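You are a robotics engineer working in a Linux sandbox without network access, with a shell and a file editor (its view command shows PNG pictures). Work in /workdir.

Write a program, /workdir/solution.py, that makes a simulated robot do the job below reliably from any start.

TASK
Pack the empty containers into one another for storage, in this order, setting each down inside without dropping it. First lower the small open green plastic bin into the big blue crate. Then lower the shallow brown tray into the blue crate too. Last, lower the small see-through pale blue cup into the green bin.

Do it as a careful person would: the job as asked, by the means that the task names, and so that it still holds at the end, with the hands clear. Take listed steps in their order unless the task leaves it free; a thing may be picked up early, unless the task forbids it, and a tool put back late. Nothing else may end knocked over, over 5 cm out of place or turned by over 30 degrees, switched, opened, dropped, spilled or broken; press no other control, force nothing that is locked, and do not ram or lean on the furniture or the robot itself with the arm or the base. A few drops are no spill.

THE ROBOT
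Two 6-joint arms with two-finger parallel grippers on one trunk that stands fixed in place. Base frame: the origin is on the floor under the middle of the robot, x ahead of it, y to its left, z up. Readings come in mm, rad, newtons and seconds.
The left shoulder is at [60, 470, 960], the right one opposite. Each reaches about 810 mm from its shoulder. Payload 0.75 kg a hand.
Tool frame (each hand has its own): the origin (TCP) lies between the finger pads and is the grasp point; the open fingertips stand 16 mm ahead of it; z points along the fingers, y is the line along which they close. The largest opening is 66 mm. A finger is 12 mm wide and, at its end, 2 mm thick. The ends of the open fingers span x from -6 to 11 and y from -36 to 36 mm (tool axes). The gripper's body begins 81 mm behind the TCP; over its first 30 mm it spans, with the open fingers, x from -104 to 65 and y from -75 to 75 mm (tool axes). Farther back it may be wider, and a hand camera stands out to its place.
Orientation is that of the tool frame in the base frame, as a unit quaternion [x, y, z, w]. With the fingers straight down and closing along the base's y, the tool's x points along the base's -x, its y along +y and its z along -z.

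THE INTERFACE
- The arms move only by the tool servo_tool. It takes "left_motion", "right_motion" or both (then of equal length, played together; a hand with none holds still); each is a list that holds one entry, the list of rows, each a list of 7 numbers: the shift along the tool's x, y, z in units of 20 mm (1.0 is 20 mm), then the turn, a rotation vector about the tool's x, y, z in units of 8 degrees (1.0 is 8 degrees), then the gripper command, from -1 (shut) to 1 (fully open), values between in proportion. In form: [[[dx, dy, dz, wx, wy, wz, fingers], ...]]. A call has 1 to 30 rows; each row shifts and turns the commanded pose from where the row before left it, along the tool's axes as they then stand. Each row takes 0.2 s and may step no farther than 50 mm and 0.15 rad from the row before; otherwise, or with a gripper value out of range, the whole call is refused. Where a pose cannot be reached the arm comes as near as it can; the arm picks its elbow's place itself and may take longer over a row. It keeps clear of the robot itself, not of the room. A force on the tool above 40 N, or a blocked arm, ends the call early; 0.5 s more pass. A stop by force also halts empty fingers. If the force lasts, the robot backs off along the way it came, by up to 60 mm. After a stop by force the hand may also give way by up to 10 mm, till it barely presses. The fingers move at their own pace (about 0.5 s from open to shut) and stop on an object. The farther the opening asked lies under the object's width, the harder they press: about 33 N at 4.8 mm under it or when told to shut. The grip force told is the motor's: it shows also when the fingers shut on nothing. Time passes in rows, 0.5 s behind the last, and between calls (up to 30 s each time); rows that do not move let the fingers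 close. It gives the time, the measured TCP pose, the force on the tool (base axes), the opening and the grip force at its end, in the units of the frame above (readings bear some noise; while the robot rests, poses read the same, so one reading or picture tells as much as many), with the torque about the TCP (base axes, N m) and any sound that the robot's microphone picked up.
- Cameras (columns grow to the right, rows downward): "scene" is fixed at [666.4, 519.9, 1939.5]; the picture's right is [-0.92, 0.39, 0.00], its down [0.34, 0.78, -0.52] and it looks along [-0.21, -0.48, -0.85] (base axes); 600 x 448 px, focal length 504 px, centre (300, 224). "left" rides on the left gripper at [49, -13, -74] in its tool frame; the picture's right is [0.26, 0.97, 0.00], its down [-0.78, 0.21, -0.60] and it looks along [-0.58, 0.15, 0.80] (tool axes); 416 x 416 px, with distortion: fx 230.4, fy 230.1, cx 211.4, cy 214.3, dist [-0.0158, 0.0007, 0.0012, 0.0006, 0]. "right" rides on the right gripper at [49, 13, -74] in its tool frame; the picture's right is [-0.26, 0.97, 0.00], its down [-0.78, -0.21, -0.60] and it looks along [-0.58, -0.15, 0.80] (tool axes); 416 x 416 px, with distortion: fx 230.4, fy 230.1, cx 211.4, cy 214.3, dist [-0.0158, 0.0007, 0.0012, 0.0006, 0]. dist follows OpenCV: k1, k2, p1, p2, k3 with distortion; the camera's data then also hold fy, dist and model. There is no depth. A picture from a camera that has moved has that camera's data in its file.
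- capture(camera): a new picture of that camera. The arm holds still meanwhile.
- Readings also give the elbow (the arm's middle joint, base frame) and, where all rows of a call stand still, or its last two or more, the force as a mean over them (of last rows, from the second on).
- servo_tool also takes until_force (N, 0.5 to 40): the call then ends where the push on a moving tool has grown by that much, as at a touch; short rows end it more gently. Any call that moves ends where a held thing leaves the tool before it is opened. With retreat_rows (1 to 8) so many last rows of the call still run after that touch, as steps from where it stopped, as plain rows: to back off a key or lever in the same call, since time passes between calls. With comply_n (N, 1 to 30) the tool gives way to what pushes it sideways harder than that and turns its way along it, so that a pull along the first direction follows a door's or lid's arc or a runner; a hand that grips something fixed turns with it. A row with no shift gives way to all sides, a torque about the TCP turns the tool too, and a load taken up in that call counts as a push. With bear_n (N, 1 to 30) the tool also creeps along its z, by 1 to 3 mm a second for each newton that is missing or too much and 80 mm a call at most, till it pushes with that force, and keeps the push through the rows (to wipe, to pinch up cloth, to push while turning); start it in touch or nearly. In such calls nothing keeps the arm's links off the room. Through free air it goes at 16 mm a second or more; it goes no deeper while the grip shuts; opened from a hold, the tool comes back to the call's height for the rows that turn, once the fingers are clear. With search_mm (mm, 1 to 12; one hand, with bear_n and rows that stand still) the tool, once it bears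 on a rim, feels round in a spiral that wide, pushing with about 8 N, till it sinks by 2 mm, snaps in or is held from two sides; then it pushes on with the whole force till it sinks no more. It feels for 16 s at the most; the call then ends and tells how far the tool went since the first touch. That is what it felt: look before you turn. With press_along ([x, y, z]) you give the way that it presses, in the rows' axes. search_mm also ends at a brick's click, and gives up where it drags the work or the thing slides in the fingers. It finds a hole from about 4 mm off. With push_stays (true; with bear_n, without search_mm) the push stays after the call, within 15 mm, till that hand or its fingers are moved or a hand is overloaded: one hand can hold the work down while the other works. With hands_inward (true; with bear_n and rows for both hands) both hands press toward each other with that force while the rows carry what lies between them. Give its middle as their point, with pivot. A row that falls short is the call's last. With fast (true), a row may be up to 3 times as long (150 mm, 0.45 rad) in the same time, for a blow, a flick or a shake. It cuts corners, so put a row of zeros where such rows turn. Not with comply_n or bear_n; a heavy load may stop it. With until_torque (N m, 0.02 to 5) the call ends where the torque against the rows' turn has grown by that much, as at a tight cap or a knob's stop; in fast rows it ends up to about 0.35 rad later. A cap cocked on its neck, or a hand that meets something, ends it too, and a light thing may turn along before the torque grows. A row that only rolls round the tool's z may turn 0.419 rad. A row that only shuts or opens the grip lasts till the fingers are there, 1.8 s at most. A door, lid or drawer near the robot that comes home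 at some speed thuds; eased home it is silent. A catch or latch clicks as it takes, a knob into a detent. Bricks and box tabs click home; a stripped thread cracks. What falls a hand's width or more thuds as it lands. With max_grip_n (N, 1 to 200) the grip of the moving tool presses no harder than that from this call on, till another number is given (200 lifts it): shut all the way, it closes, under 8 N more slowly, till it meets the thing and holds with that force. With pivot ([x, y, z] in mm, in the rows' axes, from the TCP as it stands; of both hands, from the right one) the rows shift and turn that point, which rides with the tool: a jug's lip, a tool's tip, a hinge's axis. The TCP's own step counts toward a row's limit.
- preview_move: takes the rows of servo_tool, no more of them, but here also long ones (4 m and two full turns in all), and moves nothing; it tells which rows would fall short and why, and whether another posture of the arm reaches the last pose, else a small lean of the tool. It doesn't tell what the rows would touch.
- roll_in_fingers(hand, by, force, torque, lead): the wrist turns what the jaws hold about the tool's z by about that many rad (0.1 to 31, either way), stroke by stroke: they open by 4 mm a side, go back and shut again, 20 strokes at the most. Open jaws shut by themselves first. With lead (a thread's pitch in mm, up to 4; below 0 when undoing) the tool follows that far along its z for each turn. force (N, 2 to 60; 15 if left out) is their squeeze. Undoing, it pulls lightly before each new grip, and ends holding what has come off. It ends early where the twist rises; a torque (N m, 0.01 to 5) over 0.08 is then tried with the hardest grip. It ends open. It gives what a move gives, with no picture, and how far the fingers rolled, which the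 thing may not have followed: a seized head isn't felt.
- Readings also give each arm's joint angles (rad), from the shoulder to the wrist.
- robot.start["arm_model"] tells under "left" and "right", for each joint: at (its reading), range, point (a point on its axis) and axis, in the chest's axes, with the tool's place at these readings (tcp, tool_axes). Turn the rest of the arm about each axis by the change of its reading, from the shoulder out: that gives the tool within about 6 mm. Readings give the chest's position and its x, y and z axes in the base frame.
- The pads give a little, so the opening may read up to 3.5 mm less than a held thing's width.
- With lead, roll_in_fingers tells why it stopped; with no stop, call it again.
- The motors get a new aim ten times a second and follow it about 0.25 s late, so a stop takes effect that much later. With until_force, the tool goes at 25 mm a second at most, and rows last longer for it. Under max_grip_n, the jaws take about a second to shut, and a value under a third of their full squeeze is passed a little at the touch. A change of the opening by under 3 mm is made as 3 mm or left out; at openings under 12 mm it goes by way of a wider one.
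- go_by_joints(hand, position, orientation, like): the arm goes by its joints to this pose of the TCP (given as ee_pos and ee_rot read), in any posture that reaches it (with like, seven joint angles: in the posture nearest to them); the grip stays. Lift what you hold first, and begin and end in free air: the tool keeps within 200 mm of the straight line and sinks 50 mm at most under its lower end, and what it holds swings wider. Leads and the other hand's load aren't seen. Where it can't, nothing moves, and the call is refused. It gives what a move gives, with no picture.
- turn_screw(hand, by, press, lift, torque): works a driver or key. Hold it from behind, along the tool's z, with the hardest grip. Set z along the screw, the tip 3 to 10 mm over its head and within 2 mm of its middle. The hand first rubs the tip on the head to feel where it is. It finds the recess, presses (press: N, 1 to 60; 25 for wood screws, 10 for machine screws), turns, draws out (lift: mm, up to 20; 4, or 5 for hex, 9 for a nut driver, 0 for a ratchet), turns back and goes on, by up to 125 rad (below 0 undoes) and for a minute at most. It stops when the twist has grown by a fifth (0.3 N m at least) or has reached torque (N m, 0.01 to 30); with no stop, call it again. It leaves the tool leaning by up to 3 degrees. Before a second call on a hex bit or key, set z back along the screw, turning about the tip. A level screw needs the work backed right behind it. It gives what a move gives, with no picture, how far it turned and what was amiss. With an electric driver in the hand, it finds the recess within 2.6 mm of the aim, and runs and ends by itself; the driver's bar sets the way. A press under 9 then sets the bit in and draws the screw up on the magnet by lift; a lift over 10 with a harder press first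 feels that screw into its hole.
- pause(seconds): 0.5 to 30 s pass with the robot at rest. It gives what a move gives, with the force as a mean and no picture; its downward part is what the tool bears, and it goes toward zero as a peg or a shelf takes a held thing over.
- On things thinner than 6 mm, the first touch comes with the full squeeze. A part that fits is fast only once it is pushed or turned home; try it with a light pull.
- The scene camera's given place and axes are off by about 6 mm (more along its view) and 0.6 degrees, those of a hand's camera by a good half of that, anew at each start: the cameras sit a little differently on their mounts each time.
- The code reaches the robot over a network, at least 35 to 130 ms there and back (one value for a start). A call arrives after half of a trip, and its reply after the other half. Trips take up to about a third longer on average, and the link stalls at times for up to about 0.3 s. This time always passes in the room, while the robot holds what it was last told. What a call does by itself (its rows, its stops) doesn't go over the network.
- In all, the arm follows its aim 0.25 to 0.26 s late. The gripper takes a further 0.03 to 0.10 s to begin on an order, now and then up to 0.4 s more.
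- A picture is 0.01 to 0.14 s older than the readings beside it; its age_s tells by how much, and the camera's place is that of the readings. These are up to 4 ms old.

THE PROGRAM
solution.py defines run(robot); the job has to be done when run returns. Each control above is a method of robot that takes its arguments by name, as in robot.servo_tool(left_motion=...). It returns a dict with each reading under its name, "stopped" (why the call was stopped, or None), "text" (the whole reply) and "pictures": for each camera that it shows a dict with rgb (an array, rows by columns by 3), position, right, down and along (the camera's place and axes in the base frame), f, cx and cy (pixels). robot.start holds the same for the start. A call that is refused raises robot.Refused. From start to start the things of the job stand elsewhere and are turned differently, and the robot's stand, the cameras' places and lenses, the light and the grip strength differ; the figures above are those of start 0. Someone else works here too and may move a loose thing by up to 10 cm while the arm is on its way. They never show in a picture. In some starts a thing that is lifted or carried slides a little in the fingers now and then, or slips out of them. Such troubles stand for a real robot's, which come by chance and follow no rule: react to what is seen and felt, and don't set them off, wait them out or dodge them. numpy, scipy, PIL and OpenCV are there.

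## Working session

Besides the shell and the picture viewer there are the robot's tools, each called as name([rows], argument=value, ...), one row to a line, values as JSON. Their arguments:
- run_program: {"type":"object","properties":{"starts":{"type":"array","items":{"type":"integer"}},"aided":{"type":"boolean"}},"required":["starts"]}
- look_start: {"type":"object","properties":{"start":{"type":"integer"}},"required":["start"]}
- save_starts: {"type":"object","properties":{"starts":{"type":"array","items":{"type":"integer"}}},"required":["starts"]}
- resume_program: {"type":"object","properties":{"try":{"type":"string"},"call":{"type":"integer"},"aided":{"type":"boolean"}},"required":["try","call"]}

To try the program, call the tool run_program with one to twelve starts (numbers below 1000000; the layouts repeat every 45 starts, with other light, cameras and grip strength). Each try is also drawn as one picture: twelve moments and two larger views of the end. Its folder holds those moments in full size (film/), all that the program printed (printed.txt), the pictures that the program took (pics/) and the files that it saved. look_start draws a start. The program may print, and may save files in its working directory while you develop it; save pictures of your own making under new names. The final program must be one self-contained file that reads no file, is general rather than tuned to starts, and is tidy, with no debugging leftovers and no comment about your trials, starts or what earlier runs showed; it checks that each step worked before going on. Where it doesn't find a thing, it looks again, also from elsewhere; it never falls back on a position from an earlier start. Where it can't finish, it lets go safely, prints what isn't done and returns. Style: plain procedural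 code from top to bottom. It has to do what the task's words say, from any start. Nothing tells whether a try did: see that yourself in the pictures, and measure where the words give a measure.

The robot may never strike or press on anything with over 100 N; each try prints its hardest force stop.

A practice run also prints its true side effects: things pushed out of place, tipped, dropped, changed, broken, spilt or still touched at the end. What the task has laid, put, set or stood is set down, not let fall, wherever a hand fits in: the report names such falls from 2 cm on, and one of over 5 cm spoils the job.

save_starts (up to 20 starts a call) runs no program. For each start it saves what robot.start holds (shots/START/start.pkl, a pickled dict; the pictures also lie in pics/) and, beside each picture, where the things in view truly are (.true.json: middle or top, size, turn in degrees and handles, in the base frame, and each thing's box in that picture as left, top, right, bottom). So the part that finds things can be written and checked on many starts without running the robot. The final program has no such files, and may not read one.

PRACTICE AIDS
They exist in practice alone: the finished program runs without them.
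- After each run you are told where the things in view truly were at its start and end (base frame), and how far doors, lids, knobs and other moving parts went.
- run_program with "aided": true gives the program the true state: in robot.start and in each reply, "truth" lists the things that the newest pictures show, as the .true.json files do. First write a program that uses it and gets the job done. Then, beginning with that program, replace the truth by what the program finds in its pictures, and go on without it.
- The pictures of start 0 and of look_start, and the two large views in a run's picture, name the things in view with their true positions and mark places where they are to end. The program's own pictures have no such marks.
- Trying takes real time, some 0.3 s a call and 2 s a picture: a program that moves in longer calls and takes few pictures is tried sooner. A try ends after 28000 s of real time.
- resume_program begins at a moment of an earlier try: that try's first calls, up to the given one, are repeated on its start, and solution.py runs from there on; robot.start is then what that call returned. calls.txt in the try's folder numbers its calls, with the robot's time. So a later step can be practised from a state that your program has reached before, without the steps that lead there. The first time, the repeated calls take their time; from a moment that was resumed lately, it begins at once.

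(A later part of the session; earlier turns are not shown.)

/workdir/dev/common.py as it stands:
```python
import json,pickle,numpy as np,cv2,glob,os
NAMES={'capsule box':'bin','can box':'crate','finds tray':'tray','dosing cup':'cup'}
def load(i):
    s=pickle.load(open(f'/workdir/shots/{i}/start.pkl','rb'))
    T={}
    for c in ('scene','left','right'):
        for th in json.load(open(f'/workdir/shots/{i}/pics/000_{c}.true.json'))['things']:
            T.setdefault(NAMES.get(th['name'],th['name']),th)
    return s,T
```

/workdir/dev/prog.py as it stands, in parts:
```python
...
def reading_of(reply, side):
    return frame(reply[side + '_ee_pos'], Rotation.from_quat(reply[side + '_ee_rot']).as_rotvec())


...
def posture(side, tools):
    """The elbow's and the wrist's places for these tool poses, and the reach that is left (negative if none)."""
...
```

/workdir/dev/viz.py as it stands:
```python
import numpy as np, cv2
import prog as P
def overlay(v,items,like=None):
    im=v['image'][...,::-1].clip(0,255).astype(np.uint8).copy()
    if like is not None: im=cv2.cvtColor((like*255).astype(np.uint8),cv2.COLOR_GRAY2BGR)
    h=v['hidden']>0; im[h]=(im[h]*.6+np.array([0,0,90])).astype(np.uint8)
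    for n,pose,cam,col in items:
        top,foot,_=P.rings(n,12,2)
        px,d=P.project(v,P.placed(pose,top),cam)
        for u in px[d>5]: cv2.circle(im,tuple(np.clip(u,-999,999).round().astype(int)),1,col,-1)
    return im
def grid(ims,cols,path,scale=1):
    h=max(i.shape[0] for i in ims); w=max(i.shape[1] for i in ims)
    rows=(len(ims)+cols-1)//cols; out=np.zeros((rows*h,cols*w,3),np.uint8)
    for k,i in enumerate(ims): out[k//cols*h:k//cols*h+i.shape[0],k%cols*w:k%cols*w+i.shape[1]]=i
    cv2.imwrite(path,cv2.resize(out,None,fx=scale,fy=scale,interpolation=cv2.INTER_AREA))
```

run_program(starts=[52,50,63,68,78,122,118,22], aided=true)

```text
start 52: the program ran to its end; ended at 200 s after 124 calls; force stops 0; side effects: none; picture: runs/018_start52/film.png
truly, at the start (base frame, mm): capsule box middle [372.0, -280.0, 935.0], turned -87.0 degrees; can box middle [498.0, 27.0, 994.0], turned -179.0 degrees; finds tray middle [411.0, 371.0, 921.0], turned -83.0 degrees; dosing cup middle [597.0, -213.0, 939.0], turned -175.0 degrees; freshener button middle [618.0, -622.0, 1079.0], slid to -0.0 (shut 0.0, open 4.0); scouring sponge middle [628.0, 349.0, 987.0]; air freshener middle [618.0, -622.0, 989.0], turned -125.0 degrees; dish cloth middle [641.0, 349.0, 953.0], its own corners [[640.0, 397.0, 946.0], [634.0, 391.0, 947.0], [569.0, 376.0, 941.0], [585.0, 381.0, 950.0]], 38% lying open; sponge middle [625.0, 340.0, 928.0]; tap spout middle [731.0, 536.0, 1105.0], turned to -37.0 degrees (shut -37.0, open 20.0)
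truly, at the end (base frame, mm): capsule box middle [561.0, -13.0, 943.0], turned -111.0 degrees; can box middle [498.0, 27.0, 994.0], turned -178.0 degrees; finds tray middle [384.0, 71.0, 925.0], turned 91.0 degrees; dosing cup middle [566.0, -15.0, 951.0], turned -179.0 degrees; freshener button middle [618.0, -622.0, 1079.0], slid to -0.0 (shut 0.0, open 4.0); scouring sponge middle [628.0, 349.0, 987.0]; air freshener middle [618.0, -622.0, 989.0], turned -125.0 degrees; dish cloth middle [641.0, 349.0, 953.0], its own corners [[640.0, 397.0, 946.0], [634.0, 391.0, 947.0], [569.0, 376.0, 941.0], [585.0, 381.0, 950.0]], 38% lying open; sponge middle [625.0, 340.0, 928.0]
truly, parts that move: freshener button slides from 0 (shut) to 4 (open) mm: -0 at the start, -0 to -0 on the way, -0 at the end; tap spout turns from -37 (shut) to 20 (open) degrees: -37 at the start, -37 to -37 on the way, -37 at the end; boiler spur switch turns from -10 (shut) to 10 (open) degrees: 10 at the start, 10 to 10 on the way, 10 at the end
Setback in pack: it is not where it was
calls 124 real 232

start 50: the program ran to its end; ended at 190 s after 125 calls; force stops 0; side effects: none; picture: runs/018_start50/film.png
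truly, at the start (base frame, mm): capsule box middle [379.0, -336.0, 935.0], turned -56.0 degrees; can box middle [488.0, 47.0, 994.0], turned 92.0 degrees; finds tray middle [476.0, 317.0, 921.0], turned -156.0 degrees; dosing cup middle [592.0, -275.0, 939.0], turned -22.0 degrees; room light switch middle [245.0, -690.0, 1174.0], turned to 10.0 degrees (shut -10.0, open 10.0); freshener button middle [618.0, -622.0, 1079.0], slid to -0.0 (shut 0.0, open 4.0); scouring sponge middle [628.0, 349.0, 987.0]; air freshener middle [618.0, -622.0, 989.0], turned -125.0 degrees; dish cloth middle [641.0, 349.0, 953.0], its own corners [[640.0, 397.0, 946.0], [634.0, 391.0, 947.0], [569.0, 376.0, 941.0], [585.0, 381.0, 950.0]], 38% lying open; sponge middle [625.0, 340.0, 928.0]; tap spout middle [731.0, 536.0, 1105.0], turned to -37.0 degrees (shut -37.0, open 20.0)
truly, at the end (base frame, mm): capsule box middle [516.0, -28.0, 943.0], turned 1.0 degrees; can box middle [489.0, 47.0, 994.0], turned 92.0 degrees; finds tray middle [518.0, 132.0, 925.0], turned 3.0 degrees; dosing cup middle [533.0, -28.0, 951.0], turned -4.0 degrees; freshener button middle [618.0, -622.0, 1079.0], slid to -0.0 (shut 0.0, open 4.0); scouring sponge middle [635.0, 353.0, 989.0]; air freshener middle [618.0, -622.0, 989.0], turned -125.0 degrees; sponge middle [625.0, 340.0, 928.0]; dish cloth middle [641.0, 350.0, 952.0], its own corners [[641.0, 397.0, 946.0], [634.0, 391.0, 948.0], [569.0, 377.0, 940.0], [585.0, 382.0, 950.0]], 37% lying open; tap spout middle [731.0, 536.0, 1105.0], turned to -37.0 degrees (shut -37.0, open 20.0)
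truly, parts that move: room light switch turns from -10 (shut) to 10 (open) degrees: 10 at the start, 10 to 10 on the way, 10 at the end; freshener button slides from 0 (shut) to 4 (open) mm: -0 at the start, -0 to -0 on the way, -0 at the end; tap spout turns from -37 (shut) to 20 (open) degrees: -37 at the start, -37 to -37 on the way, -37 at the end; cold tap turns from 0 (shut) to 90 (open) degrees: 0 at the start, 0 to 0 on the way, 0 at the end; hot tap turns from 0 (shut) to 90 (open) degrees: -0 at the start, -0 to -0 on the way, -0 at the end; boiler spur switch turns from -10 (shut) to 10 (open) degrees: 10 at the start, 10 to 10 on the way, 10 at the end
calls 125 real 711

start 63: the program ran to its end; ended at 174 s after 118 calls; force stops 0; side effects: none; picture: runs/018_start63/film.png
truly, at the start (base frame, mm): capsule box middle [423.0, -273.0, 935.0], turned 140.0 degrees; can box middle [566.0, 83.0, 994.0], turned -177.0 degrees; finds tray middle [530.0, 355.0, 921.0], turned 150.0 degrees; dosing cup middle [656.0, -295.0, 939.0], turned -32.0 degrees; freshener button middle [668.0, -572.0, 1079.0], slid to -0.0 (shut 0.0, open 4.0); air freshener middle [668.0, -572.0, 989.0], turned -125.0 degrees; scouring sponge middle [678.0, 399.0, 987.0]; sponge middle [675.0, 390.0, 928.0]; dish cloth middle [691.0, 399.0, 953.0], its own corners [[690.0, 447.0, 946.0], [684.0, 441.0, 947.0], [619.0, 426.0, 941.0], [635.0, 431.0, 950.0]], 38% lying open
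truly, at the end (base frame, mm): capsule box middle [554.0, 17.0, 943.0], turned 172.0 degrees; can box middle [566.0, 83.0, 994.0], turned -177.0 degrees; finds tray middle [594.0, 170.0, 925.0], turned -177.0 degrees; dosing cup middle [552.0, 6.0, 951.0], turned -12.0 degrees; freshener button middle [668.0, -572.0, 1079.0], slid to -0.0 (shut 0.0, open 4.0); air freshener middle [668.0, -572.0, 989.0], turned -125.0 degrees; scouring sponge middle [678.0, 399.0, 987.0]
truly, parts that move: freshener button slides from 0 (shut) to 4 (open) mm: -0 at the start, -0 to -0 on the way, -0 at the end; tap spout turns from -37 (shut) to 20 (open) degrees: -37 at the start, -37 to -37 on the way, -37 at the end; cold tap turns from 0 (shut) to 90 (open) degrees: 0 at the start, 0 to 0 on the way, 0 at the end; room light switch turns from -10 (shut) to 10 (open) degrees: 10 at the start, 10 to 10 on the way, 10 at the end; boiler spur switch turns from -10 (shut) to 10 (open) degrees: 10 at the start, 10 to 10 on the way, 10 at the end
calls 118 real 219

start 68: the program ran to its end; ended at 204 s after 138 calls; force stops 0; side effects: none; picture: runs/018_start68/film.png
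truly, at the start (base frame, mm): capsule box middle [411.0, -661.0, 935.0], turned 83.0 degrees; can box middle [550.0, -257.0, 994.0], turned -179.0 degrees; finds tray middle [498.0, 60.0, 921.0], turned -81.0 degrees; dosing cup middle [586.0, -582.0, 939.0], turned -38.0 degrees
truly, at the end (base frame, mm): capsule box middle [612.0, -294.0, 943.0], turned 90.0 degrees; can box middle [550.0, -258.0, 994.0], turned -179.0 degrees; finds tray middle [439.0, -264.0, 925.0], turned 93.0 degrees; dosing cup middle [610.0, -274.0, 951.0], turned 29.0 degrees
truly, parts that move: tap spout turns from -37 (shut) to 20 (open) degrees: -37 at the start, -37 to -37 on the way, -37 at the end; cold tap turns from 0 (shut) to 90 (open) degrees: 0 at the start, 0 to 0 on the way, 0 at the end; hot tap turns from 0 (shut) to 90 (open) degrees: -0 at the start, -0 to -0 on the way, -0 at the end; boiler spur switch turns from -10 (shut) to 10 (open) degrees: 10 at the start, 10 to 10 on the way, 10 at the end; freshener button slides from 0 (shut) to 4 (open) mm: -0 at the start, -0 to -0 on the way, -0 at the end
Setback in pack: the bin is not where it was
Setback in pack: the bin is not where it was
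Setback in pack: the bin is not where it was
Setback in pack: the bin is not where it was
Setback in pack: the bin is not where it was
calls 138 real 252

start 78: the program ran to its end; ended at 193 s after 128 calls; force stops 0; side effects: none; picture: runs/018_start78/film.png
truly, at the start (base frame, mm): capsule box middle [412.0, -404.0, 935.0], turned -29.0 degrees; can box middle [547.0, -57.0, 994.0], turned 91.0 degrees; finds tray middle [452.0, 290.0, 921.0], turned 16.0 degrees; dosing cup middle [603.0, -462.0, 939.0], turned -93.0 degrees; freshener button middle [618.0, -722.0, 1079.0], slid to -0.0 (shut 0.0, open 4.0); scouring sponge middle [628.0, 249.0, 987.0]; tap spout middle [731.0, 436.0, 1105.0], turned to -37.0 degrees (shut -37.0, open 20.0); air freshener middle [618.0, -722.0, 989.0], turned -125.0 degrees
truly, at the end (base frame, mm): capsule box middle [578.0, -135.0, 943.0], turned -4.0 degrees; can box middle [548.0, -57.0, 994.0], turned 91.0 degrees; finds tray middle [566.0, 29.0, 925.0], turned 6.0 degrees; dosing cup middle [568.0, -151.0, 951.0], turned -99.0 degrees; room light switch middle [245.0, -790.0, 1174.0], turned to 10.0 degrees (shut -10.0, open 10.0); freshener button middle [618.0, -722.0, 1079.0], slid to -0.0 (shut 0.0, open 4.0); scouring sponge middle [628.0, 249.0, 987.0]; tap spout middle [731.0, 436.0, 1105.0], turned to -37.0 degrees (shut -37.0, open 20.0); air freshener middle [618.0, -722.0, 989.0], turned -125.0 degrees
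truly, parts that move: freshener button slides from 0 (shut) to 4 (open) mm: -0 at the start, -0 to -0 on the way, -0 at the end; tap spout turns from -37 (shut) to 20 (open) degrees: -37 at the start, -37 to -37 on the way, -37 at the end; cold tap turns from 0 (shut) to 90 (open) degrees: 0 at the start, 0 to 0 on the way, 0 at the end; hot tap turns from 0 (shut) to 90 (open) degrees: -0 at the start, -0 to -0 on the way, -0 at the end; boiler spur switch turns from -10 (shut) to 10 (open) degrees: 10 at the start, 10 to 10 on the way, 10 at the end; room light switch turns from -10 (shut) to 10 (open) degrees: 10 at the start, 10 to 10 on the way, 10 at the end
Setback in pack: it came down on something
calls 128 real 239

start 122: the program ran to its end; ended at 176 s after 117 calls; force stops 0; side effects: none; picture: runs/018_start122/film.png
truly, at the start (base frame, mm): capsule box middle [366.0, -410.0, 935.0], turned -71.0 degrees; can box middle [499.0, -48.0, 994.0], turned -173.0 degrees; finds tray middle [483.0, 276.0, 921.0], turned 172.0 degrees; dosing cup middle [577.0, -463.0, 939.0], turned -83.0 degrees; freshener button middle [618.0, -722.0, 1079.0], slid to -0.0 (shut 0.0, open 4.0); scouring sponge middle [628.0, 249.0, 987.0]; tap spout middle [731.0, 436.0, 1105.0], turned to -37.0 degrees (shut -37.0, open 20.0); air freshener middle [618.0, -722.0, 989.0], turned -125.0 degrees
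truly, at the end (base frame, mm): capsule box middle [577.0, -77.0, 943.0], turned -97.0 degrees; can box middle [499.0, -48.0, 994.0], turned -173.0 degrees; finds tray middle [425.0, -82.0, 925.0], turned 87.0 degrees; dosing cup middle [584.0, -55.0, 951.0], turned -47.0 degrees; freshener button middle [618.0, -722.0, 1079.0], slid to -0.0 (shut 0.0, open 4.0); scouring sponge middle [628.0, 249.0, 988.0]; air freshener middle [618.0, -722.0, 989.0], turned -125.0 degrees
truly, parts that move: freshener button slides from 0 (shut) to 4 (open) mm: -0 at the start, -0 to -0 on the way, -0 at the end; tap spout turns from -37 (shut) to 20 (open) degrees: -37 at the start, -37 to -37 on the way, -37 at the end; cold tap turns from 0 (shut) to 90 (open) degrees: 0 at the start, 0 to 0 on the way, 0 at the end; boiler spur switch turns from -10 (shut) to 10 (open) degrees: 10 at the start, 10 to 10 on the way, 10 at the end; room light switch turns from -10 (shut) to 10 (open) degrees: 10 at the start, 10 to 10 on the way, 10 at the end
calls 117 real 238

start 118: the program ran to its end; ended at 185 s after 121 calls; force stops 0; side effects: none; picture: runs/018_start118/film.png
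truly, at the start (base frame, mm): capsule box middle [385.0, -284.0, 935.0], turned -53.0 degrees; can box middle [512.0, 87.0, 994.0], turned 178.0 degrees; finds tray middle [480.0, 363.0, 921.0], turned -1.0 degrees; dosing cup middle [615.0, -265.0, 939.0], turned 149.0 degrees; room light switch middle [245.0, -640.0, 1174.0], turned to 10.0 degrees (shut -10.0, open 10.0); freshener button middle [618.0, -572.0, 1079.0], slid to -0.0 (shut 0.0, open 4.0); air freshener middle [618.0, -572.0, 989.0], turned -125.0 degrees; scouring sponge middle [628.0, 399.0, 987.0]; sponge middle [625.0, 390.0, 928.0]; dish cloth middle [641.0, 399.0, 953.0], its own corners [[640.0, 447.0, 946.0], [634.0, 441.0, 947.0], [569.0, 426.0, 941.0], [585.0, 431.0, 950.0]], 38% lying open; lid middle [682.0, 303.0, 997.0], turned -100.0 degrees; tap spout middle [731.0, 586.0, 1105.0], turned to -37.0 degrees (shut -37.0, open 20.0)
truly, at the end (base frame, mm): capsule box middle [501.0, 34.0, 943.0], turned -3.0 degrees; can box middle [512.0, 87.0, 994.0], turned 178.0 degrees; finds tray middle [441.0, 182.0, 925.0], turned 178.0 degrees; dosing cup middle [509.0, 22.0, 951.0], turned 176.0 degrees; room light switch middle [245.0, -640.0, 1174.0], turned to 10.0 degrees (shut -10.0, open 10.0); freshener button middle [618.0, -572.0, 1079.0], slid to -0.0 (shut 0.0, open 4.0); air freshener middle [618.0, -572.0, 989.0], turned -125.0 degrees; scouring sponge middle [628.0, 399.0, 988.0]; sponge middle [625.0, 390.0, 928.0]; dish cloth middle [641.0, 399.0, 953.0], its own corners [[640.0, 447.0, 946.0], [634.0, 441.0, 947.0], [569.0, 426.0, 941.0], [585.0, 431.0, 950.0]], 38% lying open
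truly, parts that move: room light switch turns from -10 (shut) to 10 (open) degrees: 10 at the start, 10 to 10 on the way, 10 at the end; freshener button slides from 0 (shut) to 4 (open) mm: -0 at the start, -0 to -0 on the way, -0 at the end; tap spout turns from -37 (shut) to 20 (open) degrees: -37 at the start, -37 to -37 on the way, -37 at the end; cold tap turns from 0 (shut) to 90 (open) degrees: 0 at the start, 0 to 0 on the way, 0 at the end; boiler spur switch turns from -10 (shut) to 10 (open) degrees: 10 at the start, 10 to 10 on the way, 10 at the end
calls 121 real 222

start 22: the program ran to its end; ended at 178 s after 120 calls; force stops 1, the hardest at 40 N; side effects: none; picture: runs/018_start22/film.png
truly, at the start (base frame, mm): capsule box middle [401.0, -294.0, 935.0], turned 30.0 degrees; can box middle [520.0, 37.0, 994.0], turned -90.0 degrees; finds tray middle [503.0, 344.0, 921.0], turned -89.0 degrees; dosing cup middle [578.0, -302.0, 939.0], turned -25.0 degrees; room light switch middle [245.0, -690.0, 1174.0], turned to 10.0 degrees (shut -10.0, open 10.0); freshener button middle [618.0, -622.0, 1079.0], slid to -0.0 (shut 0.0, open 4.0); scouring sponge middle [628.0, 349.0, 987.0]; air freshener middle [618.0, -622.0, 989.0], turned -125.0 degrees; dish cloth middle [641.0, 349.0, 953.0], its own corners [[640.0, 397.0, 946.0], [634.0, 391.0, 947.0], [569.0, 376.0, 941.0], [585.0, 381.0, 950.0]], 38% lying open; sponge middle [625.0, 340.0, 928.0]; tap spout middle [731.0, 536.0, 1105.0], turned to -37.0 degrees (shut -37.0, open 20.0)
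truly, at the end (base frame, mm): capsule box middle [543.0, -39.0, 943.0], turned 0.0 degrees; can box middle [520.0, 37.0, 994.0], turned -90.0 degrees; finds tray middle [483.0, 144.0, 925.0], turned -1.0 degrees; dosing cup middle [554.0, -55.0, 951.0], turned -16.0 degrees; room light switch middle [245.0, -690.0, 1174.0], turned to 10.0 degrees (shut -10.0, open 10.0); freshener button middle [618.0, -622.0, 1079.0], slid to -0.0 (shut 0.0, open 4.0); scouring sponge middle [628.0, 349.0, 987.0]; air freshener middle [618.0, -622.0, 989.0], turned -125.0 degrees; dish cloth middle [641.0, 349.0, 953.0], its own corners [[640.0, 397.0, 946.0], [634.0, 391.0, 947.0], [569.0, 376.0, 941.0], [585.0, 381.0, 950.0]], 38% lying open; sponge middle [625.0, 340.0, 928.0]; tap spout middle [731.0, 536.0, 1105.0], turned to -37.0 degrees (shut -37.0, open 20.0)
truly, parts that move: room light switch turns from -10 (shut) to 10 (open) degrees: 10 at the start, 10 to 10 on the way, 10 at the end; freshener button slides from 0 (shut) to 4 (open) mm: -0 at the start, -0 to -0 on the way, -0 at the end; tap spout turns from -37 (shut) to 20 (open) degrees: -37 at the start, -37 to -37 on the way, -37 at the end; cold tap turns from 0 (shut) to 90 (open) degrees: 0 at the start, 0 to 0 on the way, 0 at the end; hot tap turns from 0 (shut) to 90 (open) degrees: -0 at the start, -0 to -0 on the way, -0 at the end; boiler spur switch turns from -10 (shut) to 10 (open) degrees: 10 at the start, 10 to 10 on the way, 10 at the end
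Setback in pack: stopped in row 3 (right hand): the force on the tool passed its limit at 40 N (the readings are from after the st
calls 120 real 209
```

```bash
cd /workdir/dev; python3 sm.py 014
```

```text
(no output)
```

```bash
cd /workdir/dev; python3 sm.py 018; grep -n -B12 -A3 "SAY" ../runs/018_start68/dev.txt | sed -n 1,60p | cut -c1-170
```

```text
start22 
  bin r c4 t18 29/37: 32/1 28/.97 g2.1 H(-1,-4,3 11/10) >(-1,-5,-2 8) T-0 
  tray l c2 t15 30/33: 48/1 39/.97 T-2 g2.0 H(-3,2,2 14/15) >(-1,3,2 13) T-1 
  cup r c7 t26 28/26: 65/1 66/1 g5.7 H(2,-3,2 13/18) >(-1,0,0 18) T-0 !!pack: stopped in row 3 (right hand): the force on the tool passed its limit at 40 N (the readin
start50 
  bin r c3 t12 32/42: 32/1 32/1 g2.1 H(2,-1,6 11/11) >(-2,-0,2 11) T2 
  tray l c6 t0 36/40: 60/1 43/1 T-2 g2.1 H(-1,3,1 7/7) >(0,4,0 8) T-2 
  cup r c5 t23 29/28: 66/.99 64/.98 g5.2 H(4,-2,4 13/19) T0
start52 
  bin r c6 t30 26/30: 32/.97 !!pack: it is not where it was 
  bin r c5 t27 27/32: 42/1 38/1 g2.2 H(4,0,6 12/12) >(1,0,4 12) T5 
  tray l c1 t3 29/33: 42/1 33/.97 T-1 g2.2 H(12,-2,4 21/21) T4 
  cup r c14 t34 21/24: 60/1 55/.98 g6.5 H(8,4,1 16/23) T-0
start63 
  bin r c45 t30 6/23: 47/1 32/1 g2.1 H(-5,-1,3 29/29) >(-3,-1,2 30) T-0 
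  tray l c6 t0 30/25: 58/1 31/.78 T-2 g2.1 H(1,-1,3 14/14) >(-1,1,0 14) T-1 
  cup r c24 t34 14/23: 57/.98 58/.98 g3.6 H(-0,3,3 24/30) T-0
start68 
  bin r c1 t0 36/38: 33/1 31/1 g2.2 H(14,0,6 11/11) T5 
  tray r c45 t24 28/32: 36/1 38/1 T2 g1.8 H(14,-3,-2 12/14) >(12,6,-7 15) T-4 
  cup r c3 t13 29/24: 68/.99 60/.97 g4.7 H(20,1,4 10/13) !!pack: the bin is not where it was 
  cup r c1 t13 30/25: H(20,1,4 10/13) !!pack: the bin is not where it was 
  cup r c1 t13 28/27: H(18,1,2 12/14) !!pack: the bin is not where it was 
  cup r c1 t13 30/25: H(19,1,2 9/12) !!pack: the bin is not where it was 
  cup r c1 t13 28/27: H(17,2,1 13/15) !!pack: the bin is not where it was 
  cup r c1 t13 30/25: H(18,2,0 12/15) T2
start78 
  bin r c2 t0 33/37: 54/1 46/1 g2.2 H(2,-2,5 12/11) >(1,-2,-0 10) T2 
  tray l c8 t21 21/36: 45/.96 36/1 T1 g2.0 H(1,-1,-0 23/24) >(-1,0,-3 22) T2 
  cup r c4 t11 29/26: 69/1 52/1 g4.0 H(7,4,5 16/19) >(0,5,2 17) T24 !!pack: it came down on something 
  cup r c4 t10 28/25: H(-1,3,-0 14/17) >(0,3,2 17) T-1
start118 
  bin r c12 t21 18/38: 32/1 30/1 g2.1 H(-3,-1,5 23/23) >(-0,-3,0 22) T2 
  tray l c11 t0 26/20: 49/1 34/1 T-2 g1.9 H(-1,-0,1 36/36) T-1 
  cup r c9 t31 25/26: 59/1 56/.97 g4.6 H(3,1,0 16/23) >(1,2,3 21) T0
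start122 
  bin r c4 t24 33/34: 36/1 31/1 g2.1 H(-5,-1,4 10/10) T3 
  tray l c6 t15 24/30: 49/1 39/1 T-1 g2.1 H(-10,-4,2 18/17) T-0 
  cup r c7 t31 29/26: 66/1 62/.98 g5.9 H(-4,1,2 12/17) T1
147-#95 t143.4 r to [ 554. -596.  972.] err [-0.6 -0.8 -2.3] rot [ 0.1 -0.1 -0. ] F [ 5. -1.  6.] gap 36.0 
148-#96 t144.4 r to [ 553. -597.  964.] err [ 0.2 -0.   1.8] rot [ 0.  -0.2  0.1] F [ 3. -0.  6.] gap 36.0 
149-#97 t145.2 r to [ 553. -597.  962.] err [-0.8  0.4 -0.4] rot [ 0.  -0.   0.1] F [ 4. -0.  6.] gap 36.0 
150-  touch at None
151-#98 fingers 0 -> 4.7
152-#99 t147.7 r to [ 552. -596.  996.] err [ -1.4  -0.8 -13.3] rot [ 0.   1.4 -0.3] F [-10.   3.  -6.] gap 4.3 
153-#100 t151.0 r to [ 529. -606. 1153.] err [ 3.9  1.3 -8.3] rot [0.8 1.  0.4] F [-1.  1. -9.] gap 4.3 
154-== put cup
155-#101 t156.3 r to [ 546. -318. 1154.] err [-4.8 -1.8 12.2] rot [-1.4 -1.6 -0.7] F [-22.  -7. -17.] gap 4.3 
156-#102 view26 scene held exp-true [20.2  0.7  4.1] tilt 10/13
157-    crate n68 s0.93 st0.5 ev60 [ 535.7 -264.7  910.5] est-true [ 0.7  2.7 -1.5] yaw 0
158-    bin n41 s0.82 st0.8 ev28 [ 599.7 -303.5  914.8] est-true [ 1.8 -0.1 -1.2] yaw 2
159:SAY Setback in pack: the bin is not where it was
160-== pack cup
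161-PLAN cup right cost 1 tilt 13 grasp [-27.5 -16.3  49.8] goal [ 605.1 -282.2  918.8] clear 30/25
162-== put cup
163-#103 t158.3 r to [ 549. -326. 1153.] err [-0.8  2.   3.7] rot [-0.1 -0.9  0.3] F [-5. -2. -2.] gap 4.3 
164-#104 view27 scene held exp-true [19.6  1.   4.2] tilt 10/13
165-    crate n67 s0.96 st0.4 ev63 [ 535.3 -265.1  910.8] est-true [ 0.4  2.3 -1.1] yaw -0
166-    bin n36 s0.78 st0.3 ev21 [ 598.7 -305.2  915.5] est-true [ 0.8 -1.8 -0.5] yaw 0
167-#105 t160.5 r to [ 573. -319. 1103.] err [-0.9 -1.3 -2.3] rot [0.3 0.5 0.2] F [-9. -4. -2.] gap 4.3 
168-#106 t162.3 r to [ 588. -315. 1053.] err [ 2.  -0.5  3.5] rot [-0.1 -0.4  0.2] F [4. 0. 6.] gap 4.3 
169-#107 view28 right held exp-true [19.7  0.4  3.9] tilt 2/5
170-    bin n28 s1.00 st1.1 ev28 [ 613.4 -304.1  917.6] est-true [15.5 -0.7  1.6] yaw 0
171:SAY Setback in pack: the bin is not where it was
172-== pack cup
173-PLAN cup right cost 1 tilt 13 grasp [-27.5 -16.3  49.8] goal [ 616.6 -285.2  921.6] clear 28/27
174-== put cup
175-#108 t165.2 r to [ 586. -316. 1090.] err [-0.4  2.3 -6.1] rot [-0.3  0.7  0.1] F [-28.  -6. -14.] gap 4.3 
176-#109 t167.1 r to [ 548. -318. 1154.] err [  5.3   0.6 -13.9] rot [-0.4  1.4 -0.4] F [26.  7. 15.] gap 4.3 
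177-#110 t167.9 r to [ 556. -331. 1155.] err [-2.   3.4 -1. ] rot [0.3 0.5 0.4] F [21.  4. 11.] gap 4.3 
178-#111 view29 scene held exp-true [18.3  1.   2.2] tilt 12/14
179-    crate n67 s0.97 st0.2 ev64 [ 534.8 -265.1  911.3] est-true [-0.2  2.4 -0.7] yaw -0
180-    bin n43 s0.90 st1.1 ev36 [ 600.6 -303.7  914.5] est-true [ 2.7 -0.3 -1.5] yaw 1
181:SAY Setback in pack: the bin is not where it was
182-== pack cup
183-PLAN cup right cost 1 tilt 13 grasp [-27.5 -16.3  49.8] goal [ 606.3 -282.6  918.5] clear 30/25
184-== put cup
185-#112 t169.9 r to [ 546. -337. 1154.] err [ 2.3 -1.6 -1.5] rot [-0.4 -0.5 -0.3] F [10.  4. -0.] gap 4.3 
186-#113 view30 scene held exp-true [18.9  1.2  1.5] tilt 9/12
187-    crate n67 s0.97 st0.3 ev64 [ 534.9 -264.9  911.1] est-true [-0.   2.5 -0.9] yaw -0
188-    bin n35 s0.80 st0.2 ev21 [ 598.5 -304.7  915.5] est-true [ 0.5 -1.3 -0.4] yaw -0
189-#114 t172.1 r to [ 572. -324. 1104.] err [-7.2 -4.6 17.7] rot [ 0.6 -1.4 -0.1] F [-22.  -6. -12.] gap 4.3 
190-#115 t174.1 r to [ 589. -317. 1054.] err [2.5 0.7 3.9] rot [ 0.2 -0.7 -0. ] F [-2. -2.  4.] gap 4.3 
191-#116 view31 right held exp-true [17.9  1.3  2.3] tilt 2/5
192-    bin n25 s1.00 st0.9 ev25 [ 611.8 -303.9  916.4] est-true [13.9 -0.4  0.5] yaw 0
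193:SAY Setback in pack: the bin is not where it was
194-== pack cup
195-PLAN cup right cost 1 tilt 13 grasp [-27.5 -16.3  49.8] goal [ 615.8 -284.8  920.4] clear 28/27
196-== put cup
197-#117 t176.8 r to [ 587. -316. 1092.] err [ 0.2  0.3 -3.5] rot [-0.   0.7 -0. ] F [-23.  -7. -13.] gap 4.3 
198-#118 t178.8 r to [ 548. -324. 1152.] err [  5.6   4.  -14.9] rot [-0.7  1.3  0.1] F [24.  6. 13.] gap 4.3 
199-#119 t179.8 r to [ 549. -329. 1155.] err [ 0.1 -0.9 -0.2] rot [0.3 0.  0.2] F [24.  6. 13.] gap 4.3 
200-#120 view32 scene held exp-true [17.4  1.9  1.3] tilt 13/15
201-    crate n68 s0.97 st0.5 ev65 [ 535.8 -264.7  910.5] est-true [ 0.8  2.7 -1.5] yaw 0
202-    bin n43 s0.90 st1.0 ev36 [ 600.3 -303.6  914.5] est-true [ 2.4 -0.1 -1.4] yaw 1
203:SAY Setback in pack: the bin is not where it was
204-== pack cup
205-PLAN cup right cost 1 tilt 13 grasp [-27.5 -16.3  49.8] goal [ 606.1 -282.4  918.5] clear 30/25
206-== put cup
```

```bash
cd /workdir/dev; grep -n -B14 -A6 "SAY" ../runs/018_start22/dev.txt | cut -c1-190; grep -A26 "== pick tray" ../runs/018_start50/dev.txt | cut -c1-170; grep "PLAN tray" ../runs/018_start50/dev.txt; cat rp.py; ls ../runs/018_start50/film
```

```text
161-#104 t157.5 r to [ 502.  -40. 1058.] err [ 1.3  0.2 -7.7] rot [-0.5  0.4 -0.2] F [-23. -22. -13.] gap 5.6 
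162-#105 view25 right held exp-true [-1.   0.7  0.3] tilt 7/7
163-    bin n35 s1.00 st0.4 ev35 [541.3 -38.1 916.7] est-true [0.  0.7 1. ] yaw -0
164-#106 t159.4 r to [ 518.  -33. 1008.] err [-4.5  3.5  0.5] rot [-0.2 -0.1  0.4] F [-25. -23. -11.] gap 5.6 
165-#107 t161.0 r to [521. -45. 995.] err [ 2.5 -0.3  0.8] rot [ 0.2  0.  -0.2] F [-25. -23. -11.] gap 5.6 
166-#108 t162.2 r to [524. -42. 984.] err [ 1.4 -1.8 -8.2] rot [-0.4  0.6 -0.5] F [17. 14.  8.] gap 5.6 
167-#109 t163.3 r to [525. -44. 970.] err [0.5 0.9 2.4] rot [ 0.2 -0.1  0.1] F [25. 22. 14.] gap 5.6 
168-#110 t164.3 r to [526. -43. 966.] err [0.3 0.3 5.7] rot [ 0.4 -0.6  0. ] F [23. 20. 15.] gap 5.6 
169-#111 t165.1 r to [526. -43. 980.] err [-1.4 -1.2 -2.6] rot [-0.4  0.3  0.2] F [-26. -22. -10.] gap 5.6 
170-#112 t166.3 r to [526. -43. 972.] err [0.9 0.9 0.1] rot [ 0. -0. -0.] F [22. 19. 15.] gap 5.6 
171-  touch at -0.9572793140617932
172-#113 fingers 22.0 -> 21.6
173-#114 t168.8 r to [ 518.  -39. 1002.] err [  1.5  -1.  -12.3] rot [-0.8  1.3 -0.1] F [-10. -10. -10.] gap 21.6 
174-#115 t169.9 r to [ 472.  -56. 1128.] err [  45.    18.1 -130.9] rot [-8.4  7.   0.2] F [-26. -23. -12.] gap 21.6 stopped in row 3 (right hand): the force on the tool passed its limit at 
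175:SAY Setback in pack: stopped in row 3 (right hand): the force on the tool passed its limit at 40 N (the readings are from after the stop); the commanded pose is now the measured one
176-== pack cup
177-== locate cup
178-#116 t171.3 r to [ 510.  -40. 1032.] err [  4.    1.4 -26. ] rot [-1.5  1.6 -0.1] F [10.  9. -3.] gap 66.0 
179-#117 t173.5 r to [ 476.  -77. 1129.] err [-3.  -2.5  9.5] rot [ 0.5 -0.1 -0.5] F [22. 20. 17.] gap 66.0 
180-#118 t174.9 r to [ 470. -143. 1140.] err [ 0.5  0.8 -0.2] rot [ 0.3 -0.8  1. ] F [21. 18. 15.] gap 66.0 
181-#119 view26 right 
== pick tray
#58 t88.8 l to [ 512.  357. 1123.] err [-0.6 -1.5  0.3] rot [ 0.1  0.4 -0.6] F [-21.   4. -13.] gap 66.0 
#59 t90.9 l to [ 551.  354. 1020.] err [ 2.2 -1.5  3.9] rot [-0.4 -0.6  0.4] F [ 0. -1.  5.] gap 66.0 
#60 view20 left 
    tray n60 s1.00 st0.8 ev60 [477.2 319.6 909.6] est-true [-0.6  5.3 -1.8] yaw 1
#61 t92.8 l to [554. 355. 967.] err [0.8 0.1 1. ] rot [-0.1  0.   0.2] F [ 6. -2.  8.] gap 66.0 
#62 view21 left 
    tray n43 s1.00 st0.3 ev43 [476.7 320.  911.2] est-true [-1.   5.6 -0.2] yaw 1
#63 t94.2 l to [553. 355. 968.] err [ 0.2 -0.3 -2.5] rot [-0.   0.2  0.1] F [ 8. -3.  7.] gap 32.0 
#64 t95.4 l to [553. 355. 952.] err [0.4 1.8 0.7] rot [ 0.4  0.  -0.1] F [ 7. -1.  7.] gap 32.0 
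#65 t96.5 l to [553. 355. 943.] err [-0.4  0.8  2.2] rot [ 0.2  0.  -0.1] F [ 5. -1.  6.] gap 32.0 
#66 t97.4 l to [553. 356. 939.] err [ 0.6 -0.2 -0.6] rot [-0.  -0.   0.1] F [ 5. -2.  8.] gap 32.0 
#67 t98.5 l to [553. 356. 932.] err [-0.1 -0.1  0.2] rot [-0.1 -0.2 -0. ] F [ 5. -1.  8.] gap 32.0 
#68 t99.5 l to [553. 356. 927.] err [0.3 0.1 4.4] rot [ 0.  -0.2 -0.1] F [15. -3. 17.] gap 32.2 
#69 t100.5 l to [553. 356. 925.] err [ 0.5 -0.1  6. ] rot [-0.2 -0.4 -0.2] F [11. -2. 22.] gap 32.5 
#70 t101.2 l to [554. 356. 941.] err [ -1.   -0.2 -10.1] rot [0.  0.3 0.2] F [-14.   3.   1.] gap 31.7 
  touch at -2.260032648251581
#71 fingers 0 -> 2.1
#72 t103.9 l to [550. 369. 966.] err [ -1.9  -2.3 -22.9] rot [0.5 2.4 0.1] F [ -7.   2. -10.] gap 2.1 
#73 t107.3 l to [ 522.  388. 1126.] err [-4.1  4.  11.9] rot [-0.3 -1.7 -0.3] F [-24.   4. -18.] gap 2.1 
== put tray
#75 t118.4 l to [ 414.  153. 1126.] err [  3.8  -4.3 -10.1] rot [1.4 0.9 0.6] F [ 16. -15.   9.] gap 2.1 
#76 view22 scene held exp-true [-0.6  2.6  1. ] tilt 7/7
  slid 3 now [0.2 4.2 0.2] tilt 8
    crate n70 s0.97 st0.3 ev67 [489.4  45.3 911.7] est-true [-0.4  0.9  0.2] yaw 0
    bin None  true [515.0, -28.0, 943.0] tilt 0
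#77 t121.5 l to [ 420.  141. 1078.] err [-3.9  2.6 18.1] rot [-1.5 -1.6 -0.3] F [ 1. -2.  5.] gap 2.1 
PLAN tray left cost 6 tilt 0 grasp [84.  0. 22.] goal [522.7 134.6 915.3] clear 36/40
# replay logged views with the present estimator
import sys,os,glob,pickle,types,numpy as np,cv2
import prog as P
from viz import overlay,grid
np.set_printoptions(precision=1,suppress=True,linewidth=200)
def tpose(t): return P.standing(*t['centre'][:2],t['foot_top_z'][0],np.radians(t['yaw']))
M=pickle.load(open('meas.pkl','rb'))
def dbg(job,v,run,k):
    h=job['held']; tool=P.tool_now(job,h['side']); pose=tool@np.linalg.inv(h['grasp'])
    r=P.fit(job,v,h['name'],P.likeness(v,h['name']),pose,(5,5,4,.08,.1,.05),pivot=tool)
    im=overlay(v,[(h['name'],pose,None,(0,255,255))]+([(h['name'],r['pose'],None,(0,0,255))] if r else []))
    c=P.project(v,pose[:3,3][None])[0][0].round().astype(int); im=cv2.copyMakeBorder(im,90,90,90,90,0)[c[1]:c[1]+180,c[0]:c[0]+180]
    im=cv2.resize(im,None,fx=1.5,fy=1.5); cv2.putText(im,f"{run[4:]}:{k} "+(f"n{r['count']:.0f} s{r['share']:.2f}" if r else ''),(3,15),0,.5,(255,0,255),2); cv2.imwrite(f'/tmp/h_{run}_{k:02d}.png',im)
def replay(run,verbose=True):
    Vs=pickle.load(open(f'/workdir/runs/{run}/views.pkl','rb')); st=run.split('start')[1]
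    s=pickle.load(open(f'/workdir/shots/{st}/start.pkl','rb'))
    job=P.new_job(types.SimpleNamespace(start=s)); cal={d:[] for d in P.SIDES}; out=[]; off=0
    meas={r['k']:r for r in M.get(run,[])}
    for k,V in enumerate(Vs):
        old=V['job']; job['reply']=old['reply']; cam=V['cam']; v=P.make_view(job,cam,V['pic']); line=f'{k:2d} {cam[0]}'
        job['held']=old['held'] and dict(old['held'])
        for n in P.GOES_INTO:
            if n not in old['where']: job['where'].pop(n,None)
            elif k and (n not in job['where'] or P.difference(n,old['where'][n],job['where'][n])>150): job['where'][n]=old['where'][n]
        if k==0:
            r=P.detect(job,v,'crate'); P.adopt_bias(job,v,r); job['where']['crate']=r['pose']; off=r['pose'][:3,3]-tpose(V['truth']['crate'])[:3,3]; line+=f' off {off}'
        if cam!='scene' and len(cal[cam])<2:
            cal[cam].append(v)
            if len(cal[cam])==2:
                P.find_mount(job,[P.make_view(job,cam,s['pictures'][cam])]+cal[cam]); line+=f" mount {(np.linalg.inv(job['told_mount'][cam])@job['mount'][cam])[:3,3]}"
                for w in cal[cam]:
                    r=P.fit(job,w,'crate',P.likeness(w,'crate'),job['where']['crate'],(1,1,1,.002,.002,.002),(50,32,20,12,8,5,4))
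                    if P.evidence(r)>20: P.adopt_bias(job,w,r)
                    line+=f" n{r['count']:.0f} s{r['share']:.2f} {np.degrees(job['bias'][cam])}"
                out.append(line)
            continue
        if k in meas:
            e=np.hstack([(((P.project(v,m['W']+off)[0]-m['t'])*m['n']).sum(1)*P.project(v,m['W']+off)[1]/v['focal']) for m in meas[k]['meas']]); line+=f' pred {np.sqrt((e**2).mean()):.1f}'
        if job['held']:
            if cam=='scene':
                h=job['held']; t=V['truth'].get(h['name']); c=lambda: P.placed(P.tool_now(job,h['side'])@np.linalg.inv(h['grasp']),P.SHAPES[h['name']]['height']/2*P.UP[None])[0]-t['centre']-off
                if t: b=c(); dbg(job,v,run,k); sl=P.check_hold(job,v); out.append(line+f" HELD {h['name']} {b} -> {c() if sl else None} slid {sl and round(sl)} tilt {np.degrees(np.arccos((P.tool_now(job,h['side'])@np.linalg.inv(h['grasp']))[2,2])):.0f}/{t['tilt']}")
            continue
        names=list(P.GOES_INTO)
        if cam!='scene':
            ax=v['pose']; sc=lambda n: (lambda px,d: np.linalg.norm(px[0]-(208,130))+1e4*(d[0]<0)+d[0])(*P.project(v,np.array([V['truth'][n]['centre']],float)))
            names=sorted([n for n in names if n in V['truth']],key=sc)[:1]
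        for n in names:
            t=V['truth'].get(n); r=P.detect(job,v,n); P.observe(job,v,n)
            if t: line+=f' {n} '+('None' if r is None else f"n{r['count']:.0f} s{r['share']:.2f} {r['pose'][:3,3]-tpose(t)[:3,3]-off}")
        out.append(line)
    return out
if __name__=='__main__':
    from multiprocessing import Pool
    with Pool(4) as p:
        for run,o in zip(sys.argv[1:],p.map(replay,sys.argv[1:])): print('---',run); print('\n'.join(o))
00_0s.png
01_12s.png
02_28s.png
03_36s.png
04_54s.png
05_70s.png
06_89s.png
07_107s.png
08_125s.png
09_150s.png
10_167s.png
11_190s.png
```

```bash
cd /workdir/dev; cat t13.py; python3 - <<'E'
from common import *
s,T=load(51)
for k,t in T.items(): print(k,{a:b for a,b in t.items() if a in('centre','size','yaw','foot_top_z')})
E
cat > t20.py <<'E'
import glob,pickle,numpy as np,prog as P
X=[]
for f in glob.glob('/workdir/runs/01[0-9]_*/views.pkl'):
    for V in pickle.load(open(f,'rb')):
        r=V['job']['reply']
        for side in P.SIDES:
            t=P.reading_of(r,side); w=P.posture(side,t)[1]; X.append((np.linalg.norm(w-P.SHOULDER[side]),np.linalg.norm(r[side+'_force'])))
X=np.array(X)
for lo,hi in zip([0,400,500,540,560,570,580,590,595,600],[400,500,540,560,570,580,590,595,600,620]):
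    m=(X[:,0]>=lo)&(X[:,0]<hi)
    if m.any(): print(lo,hi,m.sum(),np.percentile(X[m,1],[50,90,100]).round())
E
python3 t20.py
```

```text
import sys,pickle,types
from viz import *
ims=[]
for st in sys.argv[2:]:
    n=sys.argv[1]
    s=pickle.load(open(f'/workdir/shots/{st}/start.pkl','rb')); job=P.new_job(types.SimpleNamespace(start=s)); v=P.make_view(job,'scene',s['pictures']['scene']); like=P.likeness(v,n); it=[]
    for p in P.candidates(job,v,n,like,None):
        q=P.fit(job,v,n,like,P.upright(job,n,p),(100,100,3,.004,.004,.6))
        if q: print(st,p[:3,3],q['count'],round(q['share'],2),round(q['strain'],1),round(q['vagueness'])); it+=[(n,p,None,(0,255,255)),(n,q['pose'],P.aimed(job,v,q['bias']),(0,0,255))]
    ims+=[overlay(v,it[:2]),overlay(v,it[:2],like)]
grid(ims,2,'v.png',1)
bin {'centre': [377.0, -281.0, 935.0], 'size': [160.0, 130.0, 50.0], 'yaw': 126.0, 'foot_top_z': [910.0, 960.0]}
crate {'centre': [503.0, 88.0, 994.0], 'size': [380.0, 340.0, 160.0], 'yaw': -89.0, 'foot_top_z': [914.0, 1074.0]}
tray {'centre': [419.0, 407.0, 921.0], 'size': [170.0, 100.0, 14.0], 'yaw': 35.0, 'foot_top_z': [914.0, 928.0]}
cup {'centre': [562.0, -196.0, 939.0], 'size': [66.0, 66.0, 58.0], 'yaw': 130.0, 'foot_top_z': [910.0, 968.0]}
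freshener button {'centre': [568.0, -572.0, 1079.0]}
air freshener {'centre': [568.0, -572.0, 989.0], 'size': [66.0, 66.0, 158.0], 'yaw': -125.0, 'foot_top_z': [910.0, 1068.0]}
scouring sponge {'centre': [578.0, 399.0, 987.0]}
dish cloth {'centre': [591.0, 399.0, 953.0]}
sponge {'centre': [575.0, 390.0, 928.0]}
tap spout {'centre': [681.0, 586.0, 1105.0]}
lid {'centre': [632.0, 303.0, 997.0], 'size': [22.0, 22.0, 20.0], 'yaw': -100.0, 'foot_top_z': [987.0, 1007.0]}
liner pack {'centre': [705.0, -505.0, 1099.0]}
caddy lid {'centre': [715.0, -500.0, 1080.0], 'size': [198.0, 150.0, 7.0], 'yaw': -122.0, 'foot_top_z': [1076.0, 1083.0]}
pine oil bottle {'centre': [632.0, 303.0, 959.0], 'size': [37.0, 37.0, 90.0], 'yaw': -100.0, 'foot_top_z': [914.0, 1004.0]}
0 400 31 [ 8. 11. 16.]
400 500 608 [ 4. 12. 19.]
500 540 73 [18. 21. 23.]
540 560 36 [22. 24. 25.]
560 570 18 [24. 27. 28.]
570 580 100 [25. 30. 32.]
580 590 99 [27. 30. 36.]
590 595 26 [23. 34. 36.]
595 600 26 [27. 35. 36.]
600 620 3 [22. 32. 35.]
```

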